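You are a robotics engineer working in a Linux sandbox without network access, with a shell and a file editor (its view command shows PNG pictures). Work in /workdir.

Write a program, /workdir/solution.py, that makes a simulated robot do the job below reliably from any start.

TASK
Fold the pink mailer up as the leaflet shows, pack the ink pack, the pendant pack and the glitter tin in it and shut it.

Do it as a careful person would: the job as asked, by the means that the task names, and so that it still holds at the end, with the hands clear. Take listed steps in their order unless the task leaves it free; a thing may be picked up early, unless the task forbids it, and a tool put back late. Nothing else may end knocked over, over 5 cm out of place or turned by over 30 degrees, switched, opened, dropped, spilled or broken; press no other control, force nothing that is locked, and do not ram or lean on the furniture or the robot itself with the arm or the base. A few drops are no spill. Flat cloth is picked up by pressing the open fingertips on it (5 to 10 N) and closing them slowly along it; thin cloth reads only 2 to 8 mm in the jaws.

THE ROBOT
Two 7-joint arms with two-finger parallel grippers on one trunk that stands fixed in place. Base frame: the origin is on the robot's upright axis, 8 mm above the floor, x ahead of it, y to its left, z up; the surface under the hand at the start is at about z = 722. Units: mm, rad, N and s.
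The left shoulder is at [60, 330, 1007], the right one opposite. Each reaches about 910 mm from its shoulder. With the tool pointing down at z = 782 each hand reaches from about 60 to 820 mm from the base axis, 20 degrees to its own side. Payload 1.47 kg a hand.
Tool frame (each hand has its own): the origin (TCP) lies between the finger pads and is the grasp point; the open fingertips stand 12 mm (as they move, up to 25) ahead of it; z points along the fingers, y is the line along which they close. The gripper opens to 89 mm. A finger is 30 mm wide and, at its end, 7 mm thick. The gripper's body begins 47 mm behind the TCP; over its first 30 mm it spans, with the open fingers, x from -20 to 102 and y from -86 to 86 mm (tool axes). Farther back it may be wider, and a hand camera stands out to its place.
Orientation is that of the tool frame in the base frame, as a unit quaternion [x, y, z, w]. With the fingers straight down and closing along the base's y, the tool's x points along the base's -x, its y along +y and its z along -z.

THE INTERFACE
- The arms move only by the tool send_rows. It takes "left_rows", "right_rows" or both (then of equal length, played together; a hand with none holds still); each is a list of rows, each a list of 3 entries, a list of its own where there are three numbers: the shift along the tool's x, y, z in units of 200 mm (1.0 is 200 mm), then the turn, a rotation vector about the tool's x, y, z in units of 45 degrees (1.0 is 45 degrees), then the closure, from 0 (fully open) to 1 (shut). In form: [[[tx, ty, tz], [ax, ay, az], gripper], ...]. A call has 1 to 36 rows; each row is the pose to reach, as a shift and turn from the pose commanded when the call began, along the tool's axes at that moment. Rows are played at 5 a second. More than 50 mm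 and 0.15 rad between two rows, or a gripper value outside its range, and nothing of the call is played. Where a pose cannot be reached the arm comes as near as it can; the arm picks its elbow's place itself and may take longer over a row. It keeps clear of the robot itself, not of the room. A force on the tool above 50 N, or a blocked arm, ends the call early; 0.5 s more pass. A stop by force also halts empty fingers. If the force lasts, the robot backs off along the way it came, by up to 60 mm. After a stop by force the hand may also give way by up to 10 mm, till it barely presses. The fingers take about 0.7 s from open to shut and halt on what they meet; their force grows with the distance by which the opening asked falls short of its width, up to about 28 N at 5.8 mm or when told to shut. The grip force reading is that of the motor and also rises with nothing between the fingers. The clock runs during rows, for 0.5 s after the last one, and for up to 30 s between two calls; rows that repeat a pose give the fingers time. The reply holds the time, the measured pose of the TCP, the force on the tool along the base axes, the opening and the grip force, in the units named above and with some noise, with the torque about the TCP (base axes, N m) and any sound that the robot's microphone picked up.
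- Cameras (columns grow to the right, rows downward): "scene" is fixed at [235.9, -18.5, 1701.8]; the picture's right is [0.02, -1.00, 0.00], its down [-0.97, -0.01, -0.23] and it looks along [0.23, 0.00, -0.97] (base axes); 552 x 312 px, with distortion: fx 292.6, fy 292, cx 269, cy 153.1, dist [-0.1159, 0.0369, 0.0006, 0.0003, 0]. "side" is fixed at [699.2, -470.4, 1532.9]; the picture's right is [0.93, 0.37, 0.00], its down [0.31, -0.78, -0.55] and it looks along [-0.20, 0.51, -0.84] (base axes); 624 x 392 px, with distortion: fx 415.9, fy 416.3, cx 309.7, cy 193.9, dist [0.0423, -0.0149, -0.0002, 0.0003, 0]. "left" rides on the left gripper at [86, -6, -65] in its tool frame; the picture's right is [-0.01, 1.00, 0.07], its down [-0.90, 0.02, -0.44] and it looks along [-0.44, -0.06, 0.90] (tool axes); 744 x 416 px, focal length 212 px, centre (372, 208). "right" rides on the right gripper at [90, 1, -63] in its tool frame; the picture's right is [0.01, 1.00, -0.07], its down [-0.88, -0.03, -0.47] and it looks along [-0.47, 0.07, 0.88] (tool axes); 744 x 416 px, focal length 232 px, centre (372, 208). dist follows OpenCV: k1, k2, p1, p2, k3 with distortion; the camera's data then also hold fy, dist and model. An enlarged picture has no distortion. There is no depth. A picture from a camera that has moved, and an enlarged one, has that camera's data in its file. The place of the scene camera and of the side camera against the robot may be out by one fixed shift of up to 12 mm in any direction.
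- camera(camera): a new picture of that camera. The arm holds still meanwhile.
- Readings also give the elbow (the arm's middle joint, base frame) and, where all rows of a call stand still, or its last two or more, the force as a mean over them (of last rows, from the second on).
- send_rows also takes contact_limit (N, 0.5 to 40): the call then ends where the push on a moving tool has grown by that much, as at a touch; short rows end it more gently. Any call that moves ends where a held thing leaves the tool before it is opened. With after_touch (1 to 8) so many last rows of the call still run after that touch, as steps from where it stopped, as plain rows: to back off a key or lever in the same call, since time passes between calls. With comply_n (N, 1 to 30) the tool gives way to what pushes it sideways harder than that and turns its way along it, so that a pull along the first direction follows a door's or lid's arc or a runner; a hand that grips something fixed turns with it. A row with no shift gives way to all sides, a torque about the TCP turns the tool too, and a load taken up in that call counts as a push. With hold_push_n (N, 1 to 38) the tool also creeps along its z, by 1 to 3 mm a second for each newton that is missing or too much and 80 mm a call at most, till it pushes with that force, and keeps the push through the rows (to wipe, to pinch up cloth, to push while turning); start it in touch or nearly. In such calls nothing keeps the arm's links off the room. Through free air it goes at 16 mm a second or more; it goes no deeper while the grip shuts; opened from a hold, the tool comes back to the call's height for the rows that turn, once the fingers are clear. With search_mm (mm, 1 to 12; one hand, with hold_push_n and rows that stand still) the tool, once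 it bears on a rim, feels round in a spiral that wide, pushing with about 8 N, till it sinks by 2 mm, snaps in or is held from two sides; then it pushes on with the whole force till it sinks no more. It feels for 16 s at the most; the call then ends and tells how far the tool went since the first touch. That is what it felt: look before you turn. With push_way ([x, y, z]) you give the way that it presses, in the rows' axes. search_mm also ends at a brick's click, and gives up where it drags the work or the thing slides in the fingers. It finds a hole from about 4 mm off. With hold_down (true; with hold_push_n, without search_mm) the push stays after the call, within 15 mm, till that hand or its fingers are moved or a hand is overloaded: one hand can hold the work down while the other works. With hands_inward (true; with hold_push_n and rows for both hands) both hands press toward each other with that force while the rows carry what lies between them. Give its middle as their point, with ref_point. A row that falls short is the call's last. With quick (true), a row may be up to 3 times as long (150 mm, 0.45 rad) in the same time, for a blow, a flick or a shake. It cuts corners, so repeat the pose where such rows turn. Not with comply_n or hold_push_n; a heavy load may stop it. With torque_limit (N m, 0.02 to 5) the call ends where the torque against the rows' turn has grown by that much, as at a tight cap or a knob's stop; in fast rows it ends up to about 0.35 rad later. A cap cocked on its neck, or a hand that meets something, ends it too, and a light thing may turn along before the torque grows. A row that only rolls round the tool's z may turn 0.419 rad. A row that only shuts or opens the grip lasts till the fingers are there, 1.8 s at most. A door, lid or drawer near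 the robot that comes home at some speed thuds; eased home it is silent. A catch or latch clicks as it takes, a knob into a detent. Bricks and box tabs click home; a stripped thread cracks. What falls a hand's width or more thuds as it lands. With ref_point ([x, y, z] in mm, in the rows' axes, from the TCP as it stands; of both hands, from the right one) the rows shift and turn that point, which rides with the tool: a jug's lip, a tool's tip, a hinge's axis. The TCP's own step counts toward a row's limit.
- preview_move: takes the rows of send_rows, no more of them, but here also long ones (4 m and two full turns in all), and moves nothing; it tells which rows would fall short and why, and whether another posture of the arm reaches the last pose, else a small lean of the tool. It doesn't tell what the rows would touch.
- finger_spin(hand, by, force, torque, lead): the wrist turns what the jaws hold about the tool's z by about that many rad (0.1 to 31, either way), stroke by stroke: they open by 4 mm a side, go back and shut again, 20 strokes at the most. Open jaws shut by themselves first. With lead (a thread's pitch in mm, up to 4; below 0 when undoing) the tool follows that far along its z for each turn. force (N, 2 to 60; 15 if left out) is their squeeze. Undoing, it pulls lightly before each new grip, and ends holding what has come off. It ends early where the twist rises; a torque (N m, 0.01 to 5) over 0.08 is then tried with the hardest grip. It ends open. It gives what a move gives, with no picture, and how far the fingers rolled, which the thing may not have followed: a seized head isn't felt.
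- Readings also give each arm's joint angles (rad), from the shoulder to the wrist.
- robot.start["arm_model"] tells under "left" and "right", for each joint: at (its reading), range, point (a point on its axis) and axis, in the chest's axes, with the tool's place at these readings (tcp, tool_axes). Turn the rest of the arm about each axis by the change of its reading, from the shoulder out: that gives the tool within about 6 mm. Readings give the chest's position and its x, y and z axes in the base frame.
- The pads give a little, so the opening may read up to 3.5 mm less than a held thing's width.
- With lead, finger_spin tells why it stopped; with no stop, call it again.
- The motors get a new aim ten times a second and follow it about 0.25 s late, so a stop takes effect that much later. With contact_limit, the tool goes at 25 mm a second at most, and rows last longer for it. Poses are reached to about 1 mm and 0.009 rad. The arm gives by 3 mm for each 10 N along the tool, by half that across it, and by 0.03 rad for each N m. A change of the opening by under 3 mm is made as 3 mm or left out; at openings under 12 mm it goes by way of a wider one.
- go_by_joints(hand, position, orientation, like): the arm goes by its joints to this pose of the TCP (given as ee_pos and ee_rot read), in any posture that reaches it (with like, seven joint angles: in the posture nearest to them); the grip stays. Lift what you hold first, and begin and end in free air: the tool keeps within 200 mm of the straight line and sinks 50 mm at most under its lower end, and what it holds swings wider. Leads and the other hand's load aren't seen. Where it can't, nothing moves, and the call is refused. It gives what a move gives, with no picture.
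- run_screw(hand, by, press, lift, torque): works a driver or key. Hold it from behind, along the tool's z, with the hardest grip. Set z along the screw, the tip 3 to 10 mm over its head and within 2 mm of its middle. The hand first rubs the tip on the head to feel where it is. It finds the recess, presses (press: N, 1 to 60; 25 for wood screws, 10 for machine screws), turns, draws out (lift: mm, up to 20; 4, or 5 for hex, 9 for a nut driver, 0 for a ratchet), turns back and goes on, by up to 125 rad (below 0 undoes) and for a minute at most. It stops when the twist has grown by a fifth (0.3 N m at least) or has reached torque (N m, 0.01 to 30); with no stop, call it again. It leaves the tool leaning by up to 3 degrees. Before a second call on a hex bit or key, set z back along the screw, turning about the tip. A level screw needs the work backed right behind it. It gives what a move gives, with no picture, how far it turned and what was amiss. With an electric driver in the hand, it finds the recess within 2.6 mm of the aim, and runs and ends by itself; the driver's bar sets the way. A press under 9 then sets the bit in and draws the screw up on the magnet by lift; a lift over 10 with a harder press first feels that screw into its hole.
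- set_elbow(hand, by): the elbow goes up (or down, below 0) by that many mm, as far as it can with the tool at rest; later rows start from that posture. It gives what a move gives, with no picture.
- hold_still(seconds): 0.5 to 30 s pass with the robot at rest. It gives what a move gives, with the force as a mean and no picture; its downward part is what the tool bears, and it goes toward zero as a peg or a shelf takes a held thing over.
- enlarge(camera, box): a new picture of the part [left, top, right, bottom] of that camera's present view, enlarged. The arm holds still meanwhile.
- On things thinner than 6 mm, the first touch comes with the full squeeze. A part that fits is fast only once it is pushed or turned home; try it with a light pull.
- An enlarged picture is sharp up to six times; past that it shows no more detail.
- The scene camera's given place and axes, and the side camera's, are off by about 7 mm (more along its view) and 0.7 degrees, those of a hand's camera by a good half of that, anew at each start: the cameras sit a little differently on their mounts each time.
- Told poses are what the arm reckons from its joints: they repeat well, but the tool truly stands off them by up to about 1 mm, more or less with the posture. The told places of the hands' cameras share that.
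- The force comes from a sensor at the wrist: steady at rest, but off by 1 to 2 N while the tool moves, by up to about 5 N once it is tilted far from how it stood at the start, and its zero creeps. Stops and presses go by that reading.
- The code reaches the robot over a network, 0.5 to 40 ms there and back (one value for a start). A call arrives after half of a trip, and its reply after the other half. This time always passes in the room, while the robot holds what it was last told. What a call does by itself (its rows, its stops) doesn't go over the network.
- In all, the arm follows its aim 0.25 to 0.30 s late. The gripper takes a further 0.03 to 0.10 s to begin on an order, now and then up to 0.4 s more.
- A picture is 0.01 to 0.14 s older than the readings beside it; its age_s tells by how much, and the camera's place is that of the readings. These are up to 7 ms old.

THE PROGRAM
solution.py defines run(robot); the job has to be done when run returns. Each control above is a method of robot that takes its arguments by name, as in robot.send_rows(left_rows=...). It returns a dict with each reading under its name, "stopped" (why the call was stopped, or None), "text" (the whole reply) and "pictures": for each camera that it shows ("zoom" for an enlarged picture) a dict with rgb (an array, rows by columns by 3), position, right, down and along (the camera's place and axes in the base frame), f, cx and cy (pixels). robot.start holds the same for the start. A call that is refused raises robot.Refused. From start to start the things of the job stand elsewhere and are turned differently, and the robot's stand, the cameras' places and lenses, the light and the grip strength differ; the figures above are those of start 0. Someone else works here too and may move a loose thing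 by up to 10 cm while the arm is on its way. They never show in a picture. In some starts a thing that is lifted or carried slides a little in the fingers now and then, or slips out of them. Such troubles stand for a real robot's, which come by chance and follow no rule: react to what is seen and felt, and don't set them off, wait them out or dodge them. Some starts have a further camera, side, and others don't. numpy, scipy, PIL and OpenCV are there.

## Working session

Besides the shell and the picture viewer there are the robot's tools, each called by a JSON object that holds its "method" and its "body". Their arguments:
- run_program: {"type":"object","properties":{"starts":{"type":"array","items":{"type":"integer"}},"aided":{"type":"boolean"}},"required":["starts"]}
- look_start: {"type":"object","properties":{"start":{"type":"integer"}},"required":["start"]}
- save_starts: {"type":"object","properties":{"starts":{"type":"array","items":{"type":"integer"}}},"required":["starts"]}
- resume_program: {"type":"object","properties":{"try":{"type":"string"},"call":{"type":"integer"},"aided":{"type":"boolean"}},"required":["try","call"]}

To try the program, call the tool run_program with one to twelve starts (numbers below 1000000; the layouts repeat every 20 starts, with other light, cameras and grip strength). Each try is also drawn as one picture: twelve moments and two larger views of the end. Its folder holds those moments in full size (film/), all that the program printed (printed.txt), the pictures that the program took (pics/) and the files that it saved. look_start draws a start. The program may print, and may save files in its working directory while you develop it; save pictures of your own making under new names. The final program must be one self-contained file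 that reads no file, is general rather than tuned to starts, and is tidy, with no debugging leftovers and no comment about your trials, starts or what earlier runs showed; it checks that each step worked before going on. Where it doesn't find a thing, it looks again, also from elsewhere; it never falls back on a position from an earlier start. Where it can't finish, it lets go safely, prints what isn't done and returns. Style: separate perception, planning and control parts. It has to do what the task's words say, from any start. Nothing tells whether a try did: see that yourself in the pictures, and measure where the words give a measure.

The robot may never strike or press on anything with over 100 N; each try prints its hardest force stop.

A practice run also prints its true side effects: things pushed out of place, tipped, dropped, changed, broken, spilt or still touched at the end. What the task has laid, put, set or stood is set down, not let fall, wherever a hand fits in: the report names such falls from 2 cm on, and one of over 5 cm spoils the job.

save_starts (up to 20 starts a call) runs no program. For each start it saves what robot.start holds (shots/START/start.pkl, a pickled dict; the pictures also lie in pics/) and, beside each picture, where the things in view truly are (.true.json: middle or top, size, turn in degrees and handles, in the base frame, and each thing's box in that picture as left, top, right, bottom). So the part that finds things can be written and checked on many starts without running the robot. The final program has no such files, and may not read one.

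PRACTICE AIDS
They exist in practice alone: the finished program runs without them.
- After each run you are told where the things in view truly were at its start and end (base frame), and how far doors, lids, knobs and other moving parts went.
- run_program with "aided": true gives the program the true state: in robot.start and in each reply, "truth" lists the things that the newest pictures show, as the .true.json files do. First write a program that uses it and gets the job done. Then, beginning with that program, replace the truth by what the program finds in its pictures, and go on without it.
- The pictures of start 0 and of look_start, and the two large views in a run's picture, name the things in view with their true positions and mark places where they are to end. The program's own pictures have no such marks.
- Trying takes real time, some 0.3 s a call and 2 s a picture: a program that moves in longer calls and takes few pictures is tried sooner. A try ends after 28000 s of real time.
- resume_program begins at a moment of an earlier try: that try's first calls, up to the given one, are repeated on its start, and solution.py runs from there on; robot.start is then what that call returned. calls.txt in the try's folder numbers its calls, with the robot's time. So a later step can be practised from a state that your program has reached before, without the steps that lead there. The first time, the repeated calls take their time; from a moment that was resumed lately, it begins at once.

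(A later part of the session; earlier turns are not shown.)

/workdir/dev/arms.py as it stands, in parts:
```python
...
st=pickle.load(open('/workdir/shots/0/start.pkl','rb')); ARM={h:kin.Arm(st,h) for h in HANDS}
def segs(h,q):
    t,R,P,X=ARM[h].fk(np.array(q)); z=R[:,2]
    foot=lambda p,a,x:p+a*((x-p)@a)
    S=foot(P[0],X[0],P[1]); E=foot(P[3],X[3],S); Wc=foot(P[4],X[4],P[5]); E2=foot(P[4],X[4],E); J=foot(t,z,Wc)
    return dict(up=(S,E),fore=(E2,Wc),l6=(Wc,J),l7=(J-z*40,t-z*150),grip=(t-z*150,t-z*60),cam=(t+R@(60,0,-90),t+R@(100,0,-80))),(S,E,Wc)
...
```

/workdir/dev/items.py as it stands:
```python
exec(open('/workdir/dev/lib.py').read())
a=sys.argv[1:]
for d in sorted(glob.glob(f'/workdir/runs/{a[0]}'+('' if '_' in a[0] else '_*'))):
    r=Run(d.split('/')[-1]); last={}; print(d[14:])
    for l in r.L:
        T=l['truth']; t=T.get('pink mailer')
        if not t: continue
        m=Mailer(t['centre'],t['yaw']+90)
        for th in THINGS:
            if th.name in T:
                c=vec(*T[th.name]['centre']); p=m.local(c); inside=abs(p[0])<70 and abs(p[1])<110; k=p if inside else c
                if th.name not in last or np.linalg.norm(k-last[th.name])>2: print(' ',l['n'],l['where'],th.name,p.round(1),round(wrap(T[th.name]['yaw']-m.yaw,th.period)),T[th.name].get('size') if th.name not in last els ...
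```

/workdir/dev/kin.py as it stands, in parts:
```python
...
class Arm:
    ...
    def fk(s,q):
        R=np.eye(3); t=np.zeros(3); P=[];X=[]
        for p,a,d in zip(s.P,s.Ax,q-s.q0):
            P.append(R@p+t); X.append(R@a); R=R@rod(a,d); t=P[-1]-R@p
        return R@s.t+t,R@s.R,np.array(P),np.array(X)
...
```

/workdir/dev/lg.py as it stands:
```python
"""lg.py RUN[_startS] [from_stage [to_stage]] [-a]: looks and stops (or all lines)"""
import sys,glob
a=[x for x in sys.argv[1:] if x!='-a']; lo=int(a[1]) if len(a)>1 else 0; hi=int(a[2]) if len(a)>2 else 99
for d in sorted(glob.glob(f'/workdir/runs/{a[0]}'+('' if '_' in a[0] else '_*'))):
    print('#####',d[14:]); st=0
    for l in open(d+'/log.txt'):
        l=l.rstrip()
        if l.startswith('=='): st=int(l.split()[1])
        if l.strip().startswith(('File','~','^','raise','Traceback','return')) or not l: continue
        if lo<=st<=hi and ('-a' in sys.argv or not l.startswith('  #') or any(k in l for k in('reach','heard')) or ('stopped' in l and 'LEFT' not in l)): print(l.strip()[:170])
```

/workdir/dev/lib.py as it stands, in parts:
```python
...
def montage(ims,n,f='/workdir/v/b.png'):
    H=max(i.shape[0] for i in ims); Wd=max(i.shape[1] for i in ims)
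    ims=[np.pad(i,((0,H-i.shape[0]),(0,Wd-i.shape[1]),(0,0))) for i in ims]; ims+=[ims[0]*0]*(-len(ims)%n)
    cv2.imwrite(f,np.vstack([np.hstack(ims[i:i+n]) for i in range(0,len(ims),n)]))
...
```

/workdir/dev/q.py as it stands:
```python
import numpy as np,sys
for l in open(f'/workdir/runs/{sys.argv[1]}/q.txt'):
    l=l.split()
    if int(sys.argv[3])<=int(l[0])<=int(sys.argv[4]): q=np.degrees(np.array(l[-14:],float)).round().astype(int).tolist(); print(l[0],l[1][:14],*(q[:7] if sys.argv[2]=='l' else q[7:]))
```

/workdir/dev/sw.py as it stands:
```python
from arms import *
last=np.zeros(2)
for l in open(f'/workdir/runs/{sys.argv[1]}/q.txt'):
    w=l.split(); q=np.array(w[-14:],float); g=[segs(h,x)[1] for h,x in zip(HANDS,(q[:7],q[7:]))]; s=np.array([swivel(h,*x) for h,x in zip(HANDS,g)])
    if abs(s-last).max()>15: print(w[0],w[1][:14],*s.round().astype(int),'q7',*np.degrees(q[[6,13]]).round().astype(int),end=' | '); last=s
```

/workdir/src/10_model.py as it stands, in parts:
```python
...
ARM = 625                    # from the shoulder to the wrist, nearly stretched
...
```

{"method": "run_program", "body": {"starts": [12,15,0,18], "aided": true}}

```text
start 12: the program ran to its end; ended at 520 s after 378 calls; force stops 0; side effects: none; picture: runs/041_start12/film.png
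truly, at the start (base frame, mm): pink mailer middle [407.0, 116.0, 737.0], turned -109.0 degrees; ink pack middle [611.0, -226.0, 744.0], turned 167.0 degrees; pink mailer inside top [411.0, 114.0, 738.0], turned -109.0 degrees; pendant pack middle [766.0, 129.0, 744.0], turned -89.0 degrees; glitter tin middle [607.0, 272.0, 743.0], turned -94.0 degrees; pink mailer right back ear middle [458.0, -53.0, 737.0], turned to 0.0 degrees (shut 90.0, open 0.0); pink mailer right wall top middle [346.0, -59.0, 737.0], turned to 0.0 degrees (shut 90.0, open 0.0); pink mailer right inner wall middle [334.0, -93.0, 737.0], turned to 0.0 degrees (shut 90.0, open 0.0); pink mailer right lid wing middle [564.0, -75.0, 737.0], turned to 0.0 degrees (shut 90.0, open 0.0); pink mailer right outer wall middle [358.0, -23.0, 737.0], turned to 0.0 degrees (shut 90.0, open 0.0); pink mailer left outer wall middle [456.0, 255.0, 737.0], turned to 0.0 degrees (shut 90.0, open 0.0); pink mailer left front ear middle [356.0, 285.0, 737.0], turned to -0.0 degrees (shut 90.0, open 0.0); pink mailer left wall top middle [469.0, 290.0, 737.0], turned to 0.0 degrees (shut 90.0, open 0.0); pink mailer front wall middle [308.0, 151.0, 737.0], turned to 0.0 degrees (shut 90.0, open 0.0); pink mailer left inner wall middle [481.0, 325.0, 737.0], turned to 0.0 degrees (shut 90.0, open 0.0); pink mailer left back ear middle [553.0, 215.0, 737.0], turned to 0.0 degrees (shut 90.0, open 0.0)
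truly, at the end (base frame, mm): pink mailer middle [440.0, 94.0, 737.0], turned -94.0 degrees; ink pack middle [430.0, 57.0, 747.0], turned 175.0 degrees; pink mailer inside top [444.0, 94.0, 738.0], turned -94.0 degrees; pendant pack middle [471.0, 126.0, 747.0], turned -94.0 degrees; glitter tin middle [413.0, 133.0, 746.0], turned -23.0 degrees; pink mailer right wall top middle [432.0, -16.0, 805.0], turned to 88.0 degrees (shut 90.0, open 0.0); pink mailer left wall top middle [448.0, 204.0, 804.0], turned to 92.5 degrees (shut 90.0, open 0.0); pink mailer right outer wall middle [432.0, -19.0, 771.0], turned to 89.6 degrees (shut 90.0, open 0.0); pink mailer right inner wall middle [432.0, -12.0, 771.0], turned to 91.3 degrees (shut 90.0, open 0.0); pink mailer right lid wing middle [432.0, -3.0, 777.0], turned to 101.0 degrees (shut 90.0, open 0.0); pink mailer right front ear middle [392.0, -13.0, 770.0], turned to 89.6 degrees (shut 90.0, open 0.0); pink mailer right back ear middle [470.0, -19.0, 769.0], turned to 89.6 degrees (shut 90.0, open 0.0); pink mailer left outer wall middle [448.0, 207.0, 771.0], turned to 89.6 degrees (shut 90.0, open 0.0); pink mailer left front ear middle [409.0, 207.0, 770.0], turned to 89.6 degrees (shut 90.0, open 0.0); pink mailer left inner wall middle [448.0, 200.0, 771.0], turned to 86.9 degrees (shut 90.0, open 0.0); pink mailer left lid wing middle [446.0, 192.0, 777.0], turned to 98.7 degrees (shut 90.0, open 0.0)
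truly, parts that move: pink mailer right back ear turns from 90 (shut) to 0 (open) degrees: 0 at the start, -11.4 to 91.6 on the way, 89.6 at the end; pink mailer right wall top turns from 90 (shut) to 0 (open) degrees: 0 at the start, 0 to 89.8 on the way, 88 at the end; pink mailer right inner wall turns from 90 (shut) to 0 (open) degrees: 0 at the start, 0 to 109.2 on the way, 91.3 at the end; pink mailer right lid wing turns from 90 (shut) to 0 (open) degrees: 0 at the start, 0 to 170.4 on the way, 101 at the end; pink mailer right outer wall turns from 90 (shut) to 0 (open) degrees: 0 at the start, 0 to 90.4 on the way, 89.6 at the end; pink mailer left outer wall turns from 90 (shut) to 0 (open) degrees: 0 at the start, 0 to 90.4 on the way, 89.6 at the end; pink mailer left front ear turns from 90 (shut) to 0 (open) degrees: -0 at the start, -11.1 to 90 on the way, 89.6 at the end; pink mailer left wall top turns from 90 (shut) to 0 (open) degrees: 0 at the start, -0.2 to 96 on the way, 92.5 at the end
The mailer is folded, packed and shut.

start 15: the program ran to its end; ended at 420 s after 307 calls; force stops 0; side effects: none; picture: runs/041_start15/film.png
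truly, at the start (base frame, mm): pink mailer middle [459.0, -84.0, 725.0], turned -69.0 degrees; ink pack middle [740.0, -228.0, 732.0], turned 148.0 degrees; pink mailer inside top [463.0, -83.0, 726.0], turned -69.0 degrees; pendant pack middle [733.0, 229.0, 732.0], turned 35.0 degrees; glitter tin middle [501.0, 207.0, 731.0], turned 138.0 degrees; pink mailer front wall middle [361.0, -123.0, 725.0], turned to 0.0 degrees (shut 90.0, open 0.0); pink mailer right front ear middle [414.0, -255.0, 725.0], turned to -0.0 degrees (shut 90.0, open 0.0); pink mailer right outer wall middle [513.0, -222.0, 725.0], turned to 0.0 degrees (shut 90.0, open 0.0); pink mailer left inner wall middle [378.0, 122.0, 725.0], turned to 0.0 degrees (shut 90.0, open 0.0); pink mailer right wall top middle [526.0, -256.0, 725.0], turned to 0.0 degrees (shut 90.0, open 0.0); pink mailer left wall top middle [392.0, 88.0, 725.0], turned to 0.0 degrees (shut 90.0, open 0.0); pink mailer left back ear middle [504.0, 86.0, 725.0], turned to 0.0 degrees (shut 90.0, open 0.0); pink mailer right inner wall middle [540.0, -291.0, 725.0], turned to 0.0 degrees (shut 90.0, open 0.0); pink mailer left outer wall middle [405.0, 53.0, 725.0], turned to 0.0 degrees (shut 90.0, open 0.0); pink mailer right back ear middle [608.0, -179.0, 725.0], turned to 0.0 degrees (shut 90.0, open 0.0); pink mailer back wall middle [557.0, -46.0, 725.0], turned to -0.0 degrees (shut 90.0, open 0.0)
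truly, at the end (base frame, mm): pink mailer middle [440.0, -91.0, 725.0], turned -71.0 degrees; ink pack middle [448.0, -128.0, 735.0], turned -160.0 degrees; pink mailer inside top [443.0, -90.0, 726.0], turned -71.0 degrees; pendant pack middle [733.0, 229.0, 732.0], turned 35.0 degrees; glitter tin middle [501.0, 207.0, 731.0], turned 138.0 degrees; pink mailer left lid wing middle [464.0, 53.0, 865.0], turned to 1.3 degrees (shut 90.0, open 0.0); pink mailer right lid wing middle [549.0, -188.0, 865.0], turned to 0.0 degrees (shut 90.0, open 0.0); pink mailer tuck flap middle [506.0, -68.0, 963.0], turned to -0.0 degrees (shut 90.0, open 0.0); pink mailer right wall top middle [476.0, -195.0, 793.0], turned to 90.4 degrees (shut 90.0, open 0.0); pink mailer lid middle [507.0, -67.0, 863.0], turned to 1.5 degrees (shut 90.0, open 0.0); pink mailer left back ear middle [440.0, 26.0, 758.0], turned to 89.6 degrees (shut 90.0, open 0.0); pink mailer right front ear middle [439.0, -208.0, 758.0], turned to 89.6 degrees (shut 90.0, open 0.0); pink mailer right outer wall middle [477.0, -198.0, 759.0], turned to 89.6 degrees (shut 90.0, open 0.0); pink mailer right inner wall middle [475.0, -191.0, 759.0], turned to 89.0 degrees (shut 90.0, open 0.0); pink mailer right back ear middle [513.0, -182.0, 758.0], turned to 89.6 degrees (shut 90.0, open 0.0); pink mailer left wall top middle [403.0, 13.0, 793.0], turned to 87.2 degrees (shut 90.0, open 0.0)
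truly, parts that move: pink mailer front wall turns from 90 (shut) to 0 (open) degrees: 0 at the start, 0 to 140.5 on the way, 89.1 at the end; pink mailer right front ear turns from 90 (shut) to 0 (open) degrees: -0 at the start, -9.9 to 90 on the way, 89.6 at the end; pink mailer right outer wall turns from 90 (shut) to 0 (open) degrees: 0 at the start, 0 to 90.4 on the way, 89.6 at the end; pink mailer left inner wall turns from 90 (shut) to 0 (open) degrees: 0 at the start, 0 to 109.2 on the way, 92.2 at the end; pink mailer right wall top turns from 90 (shut) to 0 (open) degrees: 0 at the start, -0.2 to 90.6 on the way, 90.4 at the end; pink mailer left wall top turns from 90 (shut) to 0 (open) degrees: 0 at the start, 0 to 88.3 on the way, 87.2 at the end; pink mailer left back ear turns from 90 (shut) to 0 (open) degrees: 0 at the start, -10.6 to 90 on the way, 89.6 at the end; pink mailer right inner wall turns from 90 (shut) to 0 (open) degrees: 0 at the start, 0 to 108.7 on the way, 89 at the end
Stopped while packing the things: left hand out of reach, approached as far as the arm can: row 1 (row 1: the arm is stretched; short by 8.0 mm and 0.0 rad).
Not done: packing the things, bending the flap and the wings, shutting the lid

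start 0: the program ran to its end; ended at 529 s after 381 calls; force stops 0; side effects: none; picture: runs/041_start0/film.png
truly, at the start (base frame, mm): pink mailer middle [375.0, 10.0, 723.0], turned -101.0 degrees; ink pack middle [628.0, -260.0, 730.0], turned 4.0 degrees; pink mailer inside top [379.0, 9.0, 725.0], turned -101.0 degrees; pendant pack middle [686.0, 146.0, 730.0], turned -130.0 degrees; glitter tin middle [639.0, 240.0, 730.0], turned 141.0 degrees; pink mailer right back ear middle [451.0, -150.0, 723.0], turned to 0.0 degrees (shut 90.0, open 0.0); pink mailer left outer wall middle [402.0, 155.0, 723.0], turned to 0.0 degrees (shut 90.0, open 0.0); pink mailer left wall top middle [408.0, 191.0, 723.0], turned to 0.0 degrees (shut 90.0, open 0.0); pink mailer right wall top middle [341.0, -172.0, 723.0], turned to 0.0 degrees (shut 90.0, open 0.0); pink mailer left inner wall middle [415.0, 227.0, 723.0], turned to 0.0 degrees (shut 90.0, open 0.0); pink mailer right inner wall middle [334.0, -208.0, 723.0], turned to 0.0 degrees (shut 90.0, open 0.0); pink mailer right outer wall middle [348.0, -135.0, 723.0], turned to 0.0 degrees (shut 90.0, open 0.0); pink mailer left back ear middle [503.0, 130.0, 723.0], turned to 0.0 degrees (shut 90.0, open 0.0); pink mailer left front ear middle [298.0, 169.0, 723.0], turned to -0.0 degrees (shut 90.0, open 0.0); pink mailer right lid wing middle [559.0, -155.0, 723.0], turned to 0.0 degrees (shut 90.0, open 0.0); pink mailer back wall middle [478.0, -10.0, 723.0], turned to -0.0 degrees (shut 90.0, open 0.0)
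truly, at the end (base frame, mm): pink mailer middle [397.0, 1.0, 723.0], turned -94.0 degrees; ink pack middle [389.0, -35.0, 733.0], turned -4.0 degrees; pink mailer inside top [401.0, 1.0, 725.0], turned -94.0 degrees; pendant pack middle [427.0, 34.0, 733.0], turned 177.0 degrees; glitter tin middle [367.0, 40.0, 733.0], turned -147.0 degrees; pink mailer right wall top middle [390.0, -109.0, 791.0], turned to 89.9 degrees (shut 90.0, open 0.0); pink mailer left wall top middle [403.0, 111.0, 791.0], turned to 92.3 degrees (shut 90.0, open 0.0); pink mailer right outer wall middle [389.0, -112.0, 757.0], turned to 89.6 degrees (shut 90.0, open 0.0); pink mailer left outer wall middle [404.0, 115.0, 757.0], turned to 89.6 degrees (shut 90.0, open 0.0); pink mailer right inner wall middle [390.0, -105.0, 758.0], turned to 89.5 degrees (shut 90.0, open 0.0); pink mailer right lid wing middle [390.0, -97.0, 763.0], turned to 98.9 degrees (shut 90.0, open 0.0); pink mailer right front ear middle [350.0, -106.0, 756.0], turned to 89.6 degrees (shut 90.0, open 0.0); pink mailer left front ear middle [364.0, 114.0, 756.0], turned to 89.6 degrees (shut 90.0, open 0.0); pink mailer right back ear middle [428.0, -111.0, 755.0], turned to 89.6 degrees (shut 90.0, open 0.0); pink mailer left inner wall middle [403.0, 107.0, 757.0], turned to 87.1 degrees (shut 90.0, open 0.0); pink mailer left lid wing middle [402.0, 99.0, 763.0], turned to 99.3 degrees (shut 90.0, open 0.0)
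truly, parts that move: pink mailer right back ear turns from 90 (shut) to 0 (open) degrees: 0 at the start, -12.2 to 91.6 on the way, 89.6 at the end; pink mailer left outer wall turns from 90 (shut) to 0 (open) degrees: 0 at the start, -0.1 to 90.4 on the way, 89.6 at the end; pink mailer left wall top turns from 90 (shut) to 0 (open) degrees: 0 at the start, -0.2 to 92.7 on the way, 92.3 at the end; pink mailer right wall top turns from 90 (shut) to 0 (open) degrees: 0 at the start, 0 to 91.5 on the way, 89.9 at the end; pink mailer left inner wall turns from 90 (shut) to 0 (open) degrees: 0 at the start, 0 to 107.8 on the way, 87.1 at the end; pink mailer right inner wall turns from 90 (shut) to 0 (open) degrees: 0 at the start, 0 to 108.9 on the way, 89.5 at the end; pink mailer right outer wall turns from 90 (shut) to 0 (open) degrees: 0 at the start, 0 to 90.4 on the way, 89.6 at the end; pink mailer left back ear turns from 90 (shut) to 0 (open) degrees: 0 at the start, -12.2 to 90 on the way, 89.6 at the end
The mailer is folded, packed and shut.

start 18: the program ran to its end; ended at 520 s after 361 calls; force stops 0; side effects: none; picture: runs/041_start18/film.png
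truly, at the start (base frame, mm): pink mailer middle [420.0, 79.0, 729.0], turned -124.0 degrees; ink pack middle [449.0, -224.0, 736.0], turned 21.0 degrees; pink mailer inside top [424.0, 77.0, 730.0], turned -124.0 degrees; pendant pack middle [739.0, 175.0, 735.0], turned -66.0 degrees; glitter tin middle [655.0, 209.0, 736.0], turned 89.0 degrees; pink mailer left front ear middle [415.0, 255.0, 729.0], turned to -0.0 degrees (shut 90.0, open 0.0); pink mailer left wall top middle [525.0, 231.0, 729.0], turned to 0.0 degrees (shut 90.0, open 0.0); pink mailer left outer wall middle [504.0, 200.0, 729.0], turned to 0.0 degrees (shut 90.0, open 0.0); pink mailer left inner wall middle [546.0, 261.0, 729.0], turned to 0.0 degrees (shut 90.0, open 0.0); pink mailer left back ear middle [587.0, 137.0, 729.0], turned to 0.0 degrees (shut 90.0, open 0.0); pink mailer front wall middle [333.0, 138.0, 729.0], turned to 0.0 degrees (shut 90.0, open 0.0); pink mailer right back ear middle [426.0, -98.0, 729.0], turned to 0.0 degrees (shut 90.0, open 0.0); pink mailer right lid wing middle [522.0, -146.0, 729.0], turned to 0.0 degrees (shut 90.0, open 0.0); pink mailer back wall middle [507.0, 19.0, 729.0], turned to -0.0 degrees (shut 90.0, open 0.0); pink mailer right outer wall middle [337.0, -43.0, 729.0], turned to 0.0 degrees (shut 90.0, open 0.0); pink mailer right wall top middle [316.0, -74.0, 729.0], turned to 0.0 degrees (shut 90.0, open 0.0)
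truly, at the end (base frame, mm): pink mailer middle [450.0, 54.0, 729.0], turned -99.0 degrees; ink pack middle [440.0, 19.0, 739.0], turned -9.0 degrees; pink mailer inside top [454.0, 54.0, 730.0], turned -99.0 degrees; pendant pack middle [485.0, 82.0, 738.0], turned -9.0 degrees; glitter tin middle [429.0, 92.0, 739.0], turned 140.0 degrees; pink mailer right wall top middle [433.0, -55.0, 797.0], turned to 88.3 degrees (shut 90.0, open 0.0); pink mailer right front ear middle [394.0, -49.0, 762.0], turned to 89.6 degrees (shut 90.0, open 0.0); pink mailer right lid wing middle [502.0, -83.0, 869.0], turned to 1.2 degrees (shut 90.0, open 0.0); pink mailer right inner wall middle [434.0, -51.0, 764.0], turned to 91.0 degrees (shut 90.0, open 0.0); pink mailer right outer wall middle [433.0, -58.0, 763.0], turned to 89.6 degrees (shut 90.0, open 0.0); pink mailer right back ear middle [472.0, -61.0, 762.0], turned to 89.6 degrees (shut 90.0, open 0.0); pink mailer front wall middle [379.0, 65.0, 763.0], turned to 89.5 degrees (shut 90.0, open 0.0); pink mailer tuck flap middle [496.0, 47.0, 950.0], turned to 65.0 degrees (shut 90.0, open 0.0); pink mailer lid middle [522.0, 43.0, 867.0], turned to -1.3 degrees (shut 90.0, open 0.0); pink mailer left lid wing middle [511.0, 143.0, 869.0], turned to 101.4 degrees (shut 90.0, open 0.0); pink mailer back wall middle [520.0, 43.0, 763.0], turned to 90.1 degrees (shut 90.0, open 0.0)
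truly, parts that move: pink mailer left front ear turns from 90 (shut) to 0 (open) degrees: -0 at the start, -9.8 to 90 on the way, 89.6 at the end; pink mailer left wall top turns from 90 (shut) to 0 (open) degrees: 0 at the start, -0.3 to 92.4 on the way, 91.1 at the end; pink mailer left outer wall turns from 90 (shut) to 0 (open) degrees: 0 at the start, 0 to 90.4 on the way, 89.6 at the end; pink mailer left inner wall turns from 90 (shut) to 0 (open) degrees: 0 at the start, 0 to 109.8 on the way, 88.3 at the end; pink mailer left back ear turns from 90 (shut) to 0 (open) degrees: 0 at the start, -11.1 to 91.7 on the way, 89.6 at the end; pink mailer front wall turns from 90 (shut) to 0 (open) degrees: 0 at the start, 0 to 140.5 on the way, 89.5 at the end; pink mailer right back ear turns from 90 (shut) to 0 (open) degrees: 0 at the start, -11.1 to 91.4 on the way, 89.6 at the end; pink mailer right lid wing turns from 90 (shut) to 0 (open) degrees: 0 at the start, 0 to 1.5 on the way, 1.2 at the end
Stopped while bending the flap and the wings: a wing does not stay square.
Not done: bending the flap and the wings, shutting the lid
```

```bash
cd /workdir && rm -rf src_041 && cp -r src src_041; python3 dev/lg.py 041_start15 8 8 -a | tail -32 | head -24; python3 dev/lg.py 041_start18 9 9; python3 dev/lg.py 041_start0 9 10; python3 dev/lg.py 041_start12 9 10; grep -c "out of reach" runs/041*/log.txt; grep -h "heard" runs/041*/log.txt | cut -c1-140; python3 dev/items.py 041_start0 | tail -7; python3 dev/lg.py 041 0 7 | grep -c LOOK
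```

```text
#274 pick_up r 69,275,6 F 0,0,1 gap 69.7
#275 pick_up r 69,275,6 F 0,0,2 gap 45.5
#276 pick_up r 69,274,33 F 0,0,0 gap 45.5
#277 pick_up r 111,295,33 F 0,0,1 gap 45.5
#278 bring_alongside r -20,230,33 F 0,0,0 gap 45.5
#281 LOOK bring_alongside c0.77 441,-92,722 19.4 err 1.2,-1.3 0.4
SPOT 282 right ink pack 0.68 err 0.3,-1.1 1
#283 set_in r -19,36,37 F 0,0,1 gap 45.5
#284 set_in r -18,36,9 e 0.8,0.2,7.1 F 0,0,1 gap 45.5 TOUCH
#285 set_in r -19,36,9 F 0,0,1 gap 51.5
#286 set_in r -18,36,33 F 0,0,1 gap 51.5
#287 set_in r -28,36,106 F -0,0,1 gap 51.5
#288 pack r -11,241,189 F 0,0,1
#291 LOOK pack_things c0.78 441,-91,722 19.5 err 0.6,-0.6 0.5
SPOT 292 scene ink pack 0.89 err 2.2,-0.4 -2
SPOT 292 scene pendant pack 0.80 err -0.8,-3.4 1
SPOT 292 scene glitter tin 0.68 err 519.2,-635.4 -3
#295 LOOK pack_things c0.78 441,-91,722 19.4 err 0.6,-0.5 0.4
SPOT 296 scene ink pack 0.89 err 2.2,-0.3 -2
SPOT 296 scene pendant pack 0.80 err -0.8,-3.3 1
SPOT 296 scene glitter tin 0.68 err 519.2,-635.3 -3
#298 pick_up l 322,217,66 e -46.3,18.7,5.4 F 0,-0,-0  left hand out of reach, approached as far as the arm can: row 14 (row 14: the arm is stretched; short by 11.0 mm and
#300 pick_up l 323,216,66 e -45.9,17.7,5.3 F 0,-0,-0  left hand out of reach, approached as far as the arm can: row 1 (row 1: the arm is stretched; short by 10.0 mm and 0
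#302 pick_up l 324,216,66 e -45.0,17.7,5.3 F 0,-0,-0  left hand out of reach, approached as far as the arm can: row 1 (row 1: the arm is stretched; short by 9.0 mm and 0.
##### 041_start18
== 9 bending the flap and the wings call 306 t=430.1 first=right
#309 LOOK bend_lid_flaps c0.85 423,70,726 -32.1 err 0.6,-0.5 -0.1
#316 LOOK bend_flap c0.76 449,54,726 -8.3 err 0.2,-0.0 -0.3 BW=97/89 L=-12/-1
#324 LOOK bend_flap c0.77 450,51,726 -8.4 err 0.3,-3.2 0.6 L=-8/-1 TF=65 RLW=-4/1
#330 LOOK sweep_wing c0.88 450,51,726 -8.8 err 0.3,-2.7 0.2 LLW=56/58
#339 LOOK square_wing c0.89 450,52,726 -8.6 err -0.1,-2.2 0.4 LLW=82/97
#348 LOOK square_wing c0.88 450,52,726 -8.5 err -0.1,-1.8 0.5 LLW=83/101
#357 LOOK square_wing c0.89 450,52,726 -8.6 err -0.1,-1.8 0.4 LLW=82/101
try: fn()
self.insist(lambda: self.square_wing(hand), "a wing does not stay square")
<run_path>.Trouble: a wing does not stay square
##### 041_start0
== 9 bending the flap and the wings call 307 t=427.5 first=right
#310 LOOK bend_lid_flaps c0.81 372,7,720 -12.1 err -0.3,-0.1 -0.1
#317 LOOK bend_flap c0.80 403,1,720 -0.6 err -0.0,-0.5 -0.6
#325 LOOK bend_flap c0.77 403,-2,720 -0.3 err 0.5,-2.8 -0.3 TF=64
#331 LOOK sweep_wing c0.87 403,-3,720 -0.2 err 0.1,-4.1 -0.2 LLW=55/58
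#340 LOOK square_wing c0.87 402,-1,720 -0.2 err -0.7,-2.2 -0.2 LLW=99/100
#347 LOOK grip_front_wall c0.82 403,2,720 -0.2 err -0.2,0.7 -0.2 FW=90/90
#353 LOOK sweep_wing c0.85 403,2,720 0.1 err 0.6,1.1 0.1 RLW=59/58
== 10 shutting the lid call 353 t=493.1 first=right
#362 LOOK leave_front_wall c0.85 403,1,720 0.4 err -0.2,-2.2 0.4 FW=90/90
#367 LOOK shut_lid c0.84 398,4,720 -1.4 err -0.3,-0.1 -0.4 L=46/46 RWT=73/90
#381 LOOK shut_lid c0.88 397,0,721 -3.6 err -0.2,-0.8 0.4 L=89 RWT=74/90
##### 041_start12
== 9 bending the flap and the wings call 305 t=418.3 first=right
#308 LOOK bend_lid_flaps c0.74 413,110,734 -17.7 err 0.6,0.4 0.3 LIW=93/87
#315 LOOK bend_flap c0.86 441,103,734 -0.3 err 1.5,1.9 -0.3
#323 LOOK bend_flap c0.77 441,98,734 0.2 err 1.3,-2.9 0.2 TF=65
#329 LOOK sweep_wing c0.84 441,98,734 0.3 err 1.2,-3.0 0.3 LLW=55/59
#338 LOOK square_wing c0.86 441,100,734 0.1 err 0.9,-0.6 0.1 LLW=99/99
#345 LOOK grip_front_wall c0.76 443,102,734 -0.5 err 1.2,1.2 -0.5 FW=91/90 LIW=93/87
#351 LOOK sweep_wing c0.84 445,103,734 0.6 err 1.6,1.3 0.6 LIW=93/87 RLW=61/59
== 10 shutting the lid call 351 t=485.3 first=right
#359 LOOK leave_front_wall c0.78 446,101,734 0.9 err 1.6,-1.2 0.9 FW=88/90 LIW=92/87
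#364 LOOK shut_lid c0.79 440,101,734 -1.3 err 0.3,0.5 0.7 L=46/46
#378 LOOK shut_lid c0.86 441,95,734 -4.0 err 0.9,1.1 -0.0 L=89 LIW=93/87
runs/041_start0/log.txt:0
runs/041_start12/log.txt:0
runs/041_start15/log.txt:5
runs/041_start18/log.txt:0
  #195 finish_roll r -3,110,26 F -0,1,-0 gap 10.4 oF -1,0,4  heard: click, click
  #214 finish_roll l -3,110,25 F -1,0,-1 gap 13.2  heard: click, click
  #192 finish_roll r -4,110,17 e -0.9,0.4,11.6 F 0,3,3 gap 10.8 TOUCH heard: click, click
  #212 finish_roll l -3,110,26 F -0,-1,-0 gap 13.1  heard: click, click
  #197 finish_roll l -4,109,15 e -1.0,-0.9,10.1 F -2,3,23 gap 10.8 oF -0,0,5  heard: click, click
  #219 finish_roll r -3,109,26 F -0,-0,1 gap 10.3  heard: click, click
  #190 finish_roll r -22,113,20 e -0.1,2.8,-4.1 F 0,-3,2 gap 14.1 oF -0,-2,7  heard: click, click
  #215 finish_roll l -3,110,16 e -0.3,-0.3,10.8 F -1,-1,4 gap 10.5 TOUCH heard: click, click
  268 bring_alongside pendant pack [ -8.8 229.2  34. ] 0 
  279 pack_things pendant pack [29.6 33.9 10. ] 0 
  296 bring_alongside glitter tin [-22.2 229.4  34. ] 6 
  306 pack_things glitter tin [-29.3  36.7  10. ] 6 
  381 shut_lid ink pack [ -5.5 -36.5  10. ] 0 
  381 shut_lid pendant pack [27.6 35.  10. ] 1 
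  381 shut_lid glitter tin [-32.6  36.8  10. ] 7 
116
```

```bash
cd /workdir/dev && python3 - <<'E'
from arms import *
for l in open('/workdir/runs/041_start15/q.txt'):
    w=l.split()
    if int(w[0]) in (297,298):
        q=np.array(w[-14:],float)[:7]; s,g=segs('left',q); t,R,P,X=ARM['left'].fk(q); print(np.degrees(q).round(),t.round(),R[:,2].round(2),R[:,0].round(2),g[0].round(),np.linalg.norm(g[2]-g[0]).round())
print(st['arm_model']['left']['point'][:2],st['chest position'])
E
ls ../runs/041_start15/pics | tail -4; python3 - <<'E'
import cv2,glob,numpy as np
fs=sorted(glob.glob('/workdir/runs/041_start15/pics/*zoom.png'),key=lambda f:int(f.split('/')[-1].split('_')[0]))[-3:]
exec(open('/workdir/dev/lib.py').read()); montage([cv2.imread(f) for f in fs],2)
E
```

```text
[  12.   76.   26.   23.  141.  -75. -119.] [667. 217. 812.] [ 0.22  0.16 -0.96] [0.78 0.57 0.28] [  60.  330. 1007.] 649.0
[  12.   74.   26.   27.  141.  -74. -118.] [667. 217. 811.] [ 0.22  0.16 -0.96] [0.78 0.56 0.28] [  60.  330. 1007.] 649.0
[[60.0, 330.0, 0.0], [60.0, 330.0, 0.0]] [0.1, 0.1, 1007.1]
332_zoom.json
332_zoom.png
333_zoom.json
333_zoom.png
```

View /workdir/v/b.png

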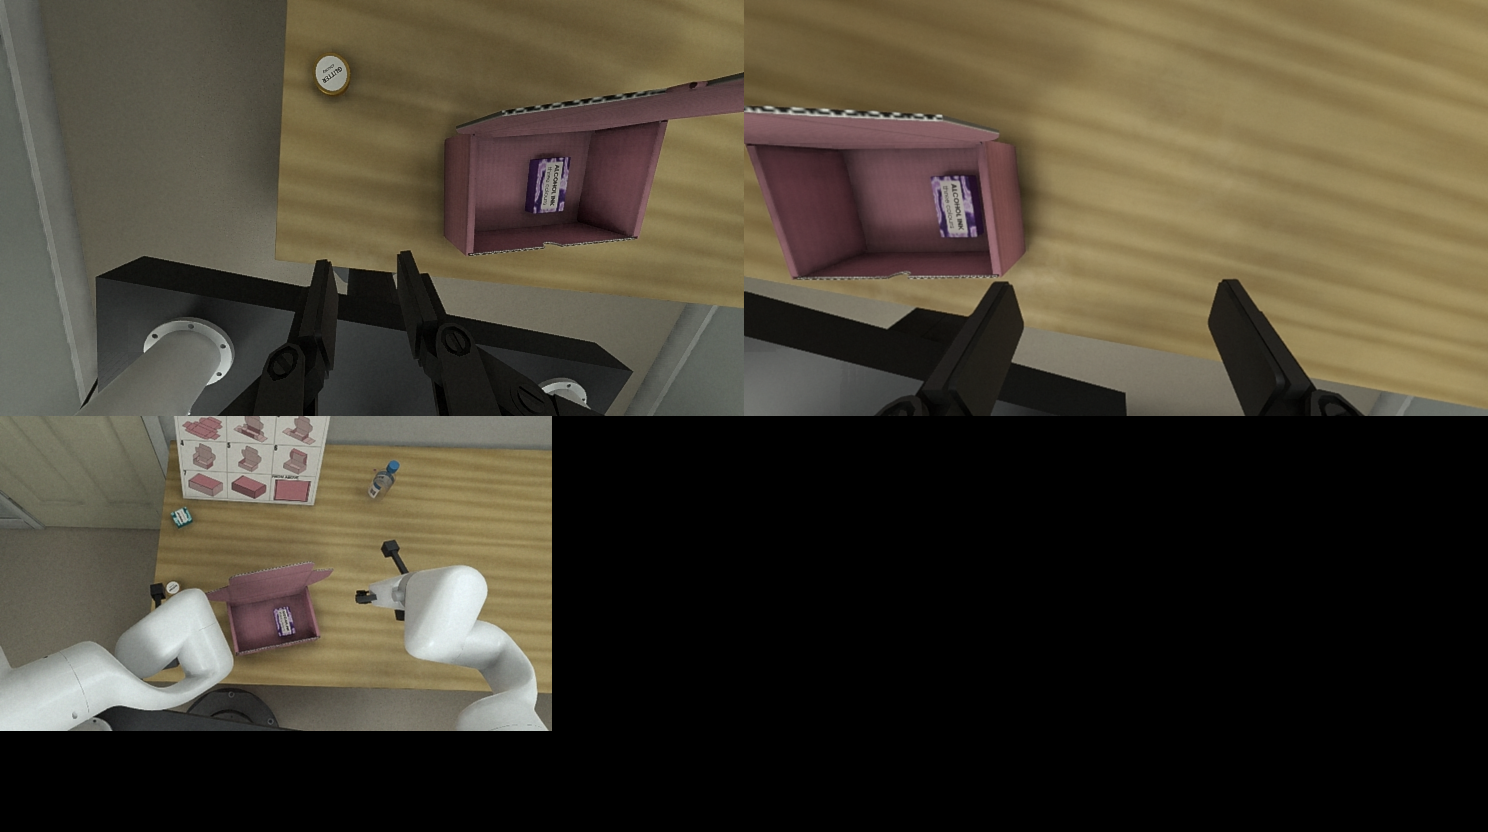

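```bash
cd /workdir/dev && cat > flips.py <<'E'
import glob,sys,numpy as np
for f in sorted(glob.glob(f'/workdir/runs/{sys.argv[1]}*/q.txt')):
    last=np.ones(2); out=[]; lo=[]
    for l in open(f):
        w=l.split(); q=np.degrees(np.array(w[-14:],float)).reshape(2,7); s=np.sign(q[:,5])
        for k in np.flatnonzero(s!=last): out.append(f"{w[0]} {w[1]} {'lr'[k]} {q[k].round().astype(int)}")
        last=s; lo.append((abs(q[:,5]).min().round(),w[0],w[1]))
    print(f[14:25],*out,min(lo),sep=' | ')
E
python3 flips.py 0; python3 q.py 041_start15 l 140 180; python3 sw.py 041_start15
```

```text
038_start1/ | (np.float64(3.0), '213', 'finish_roll')
039_start12 | 110 fold_back_ear r [-41  58  82 148  62 -35  37] | (np.float64(8.0), '213', 'finish_roll')
039_start16 | 129 fold_back_ear l [-66  41  63 160 -32  -7  83] | 130 fold_back_ear l [-105   40  117  157  -27   42  105] | 185 finish_roll r [ 16  20  47 144 109 -32 -53] | (np.float64(0.0), '213', 'finish_roll')
039_start18 | (np.float64(15.0), '50', 'push_front_wall')
039_start3/ | 53 push_front_wall l [-44  -7  94 163 -48   0 104] | 54 push_front_wall l [-32  21  66 147 -76  20 104] | 110 fold_back_ear l [-69  45  59 151 -61  -2 111] | 111 fold_back_ear l [-99  47 106 150 -39  47 114] | 208 start_roll r [-62  35  72 154 -55  -4  47] | 209 finish_roll r [ -3  12  34 146 -61  15  84] | (np.float64(0.0), '53', 'push_front_wall')
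040_start12 | (np.float64(6.0), '52', 'push_front_wall')
040_start15 | (np.float64(32.0), '13', 'survey')
040_start16 | 129 fold_back_ear l [-67  41  65 161 -27  -8  79] | 130 fold_back_ear l [-107   39  118  158  -25   41  103] | 185 finish_roll r [ 37  16  25 143 120 -25 -63] | 370 shut_lid r [ -86   90   70  154  106    2 -105] | 372 shut_lid r [-112  112   69  150  120  -32 -130] | (np.float64(0.0), '212', 'finish_roll')
040_start18 | (np.float64(23.0), '18', 'pin')
041_start0/ | 16 pin r [ -3  28  38 144 -19   0 149] | 44 raise_front_wall r [ -9  23  46 145 -16   3 148] | 109 fold_back_ear r [-68  38  66 162 -19  -7  89] | 111 fold_back_ear r [-105   56  115  164  -48   47  135] | 127 grip_front_wall r [-35   9  88 163  15  -1 138] | 145 crease_side r [-16 -11  73 157  91  18  74] | 189 finish_roll r [ 59  19   4 134 136 -27 -66] | 211 finish_roll l [-80  -9 118 162  -9  -3  36] | 222 lock_second_side l [ -2 -32  16 156  13  41  -8] | 265 bring_alongside l [-14  -3  33 167   9  -1  -1] | 270 set_in l [-70 -12 120 153   4   9  36] | 273 set_in l [-83 -18 135 153  12   0  31] | 274 set_in l [-73 -12 122 153   2   8  37] | 370 shut_lid r [ -82   84   70  153  106    8 -102] | (np.float64(0.0), '128', 'grip_front_wall')
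041_start12 | 107 fold_back_ear r [-39  38  69 156  25 -22  79] | 109 fold_back_ear r [-120   19  158  157    6   26  122] | 207 finish_roll l [ 12   1   4 163 -12  -2  10] | 220 lock_second_side l [-40 -23  34 143  27  46 -42] | 269 set_in l [-127   -6  154  159  -12   -1   22] | 272 set_in l [-107    1  132  159  -24    6   30] | 297 set_in l [-113   -5  142  161   -1   -1   14] | 299 set_in l [-85   5 106 159 -42   8  43] | 361 shut_lid r [-35  60  48 142 -61 -42 100] | 375 shut_lid r [-87  43 113 138 -30  55 118] | (np.float64(1.0), '208', 'pinch_side_wall')
041_start15 | 146 crease_side l [ 14  15  39 147  13  -4 147] | 148 crease_side l [ 34  17  19 141   7   4 155] | 190 finish_roll l [ 63  37  -6 102 158 -39 -85] | 215 pinch_side_wall r [ 45  11 -17 154  37  -2 -28] | 226 lock_second_side r [ 33 -14 -33 139  -4  39 -17] | 284 set_in r [ 32  12  -7 152 -22   0  28] | 285 set_in r [ 32  12  -8 152 -22   0  28] | 286 set_in r [ 28   7  -2 153 -18   5  24] | (np.float64(0.0), '213', 'finish_roll')
041_start18 | 213 finish_roll l [ 18  15 -11 150 -55 -17  33] | 220 lock_second_side l [-30  12  42 151 -36   1  14] | (np.float64(1.0), '220', 'lock_second_side')
140 fold_front_ear 32 17 21 140 6 5 156
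141 fold_front_ear 32 17 20 140 6 5 156
145 crease_side 32 17 21 140 6 5 156
146 crease_side 14 15 39 147 13 -4 147
147 crease_side 14 15 39 146 13 -4 147
148 crease_side 34 17 19 141 7 4 155
149 crease_side 32 17 20 141 8 4 154
150 crease_side 32 17 20 141 8 4 154
154 raise_side_wal 33 17 20 141 7 5 154
155 leave_front_wa 33 17 20 141 7 4 155
156 leave_front_wa 29 0 26 146 19 16 149
160 raise_side_wal 23 -34 5 157 21 46 104
161 grip_front_wal 23 -34 5 157 21 45 104
162 grip_front_wal 23 -34 5 157 21 45 104
166 crease_side 37 -9 -29 152 31 49 8
167 crease_side 37 -9 -29 152 31 49 9
168 crease_side 39 11 -27 150 72 45 -26
169 crease_side 39 11 -27 150 72 45 -26
170 crease_side 48 -1 -1 143 157 7 -96
171 crease_side 27 -29 15 151 -8 50 65
175 leave_front_wa 27 -29 14 151 -8 50 65
176 leave_front_wa 27 -29 14 151 -8 50 65
180 lock_first_sid 27 -29 14 151 -8 50 65
12 survey 8 66 q7 163 -159 | 42 raise_front_wa 11 26 q7 151 -1 | 46 raise_front_wa -16 26 q7 58 -1 | 53 push_front_wal 20 29 q7 137 84 | 59 raise_front_wa -13 29 q7 49 84 | 63 pin 17 20 q7 128 51 | 69 grip_front_wal 17 -14 q7 127 45 | 77 crease_back_wa -22 -18 q7 88 61 | 84 leave_front_wa -22 18 q7 88 81 | 95 raise_back_wal 15 28 q7 88 71 | 99 raise_back_wal -31 29 q7 87 71 | 105 grip_front_wal -31 -6 q7 87 50 | 110 fold_back_ear 12 -12 q7 -3 46 | 112 fold_back_ear -3 -12 q7 103 46 | 123 leave_front_wa -6 17 q7 104 79 | 127 fold_ears -6 -24 q7 104 34 | 139 fold_front_ear 6 3 q7 156 35 | 140 fold_front_ear 6 -15 q7 156 19 | 150 crease_side 6 14 q7 154 -12 | 162 grip_front_wal -4 -3 q7 104 54 | 206 lock_first_sid -3 14 q7 -81 -10 | 210 start_roll -3 -30 q7 -81 -48 | 211 start_roll -3 -5 q7 -81 -74 | 220 finish_roll -3 11 q7 -80 -34 | 234 pick_up 0 -33 q7 -103 34 | 241 pick_up 0 -9 q7 -103 -48 | 298 pick_up 25 5 q7 -118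 -21 | 
```

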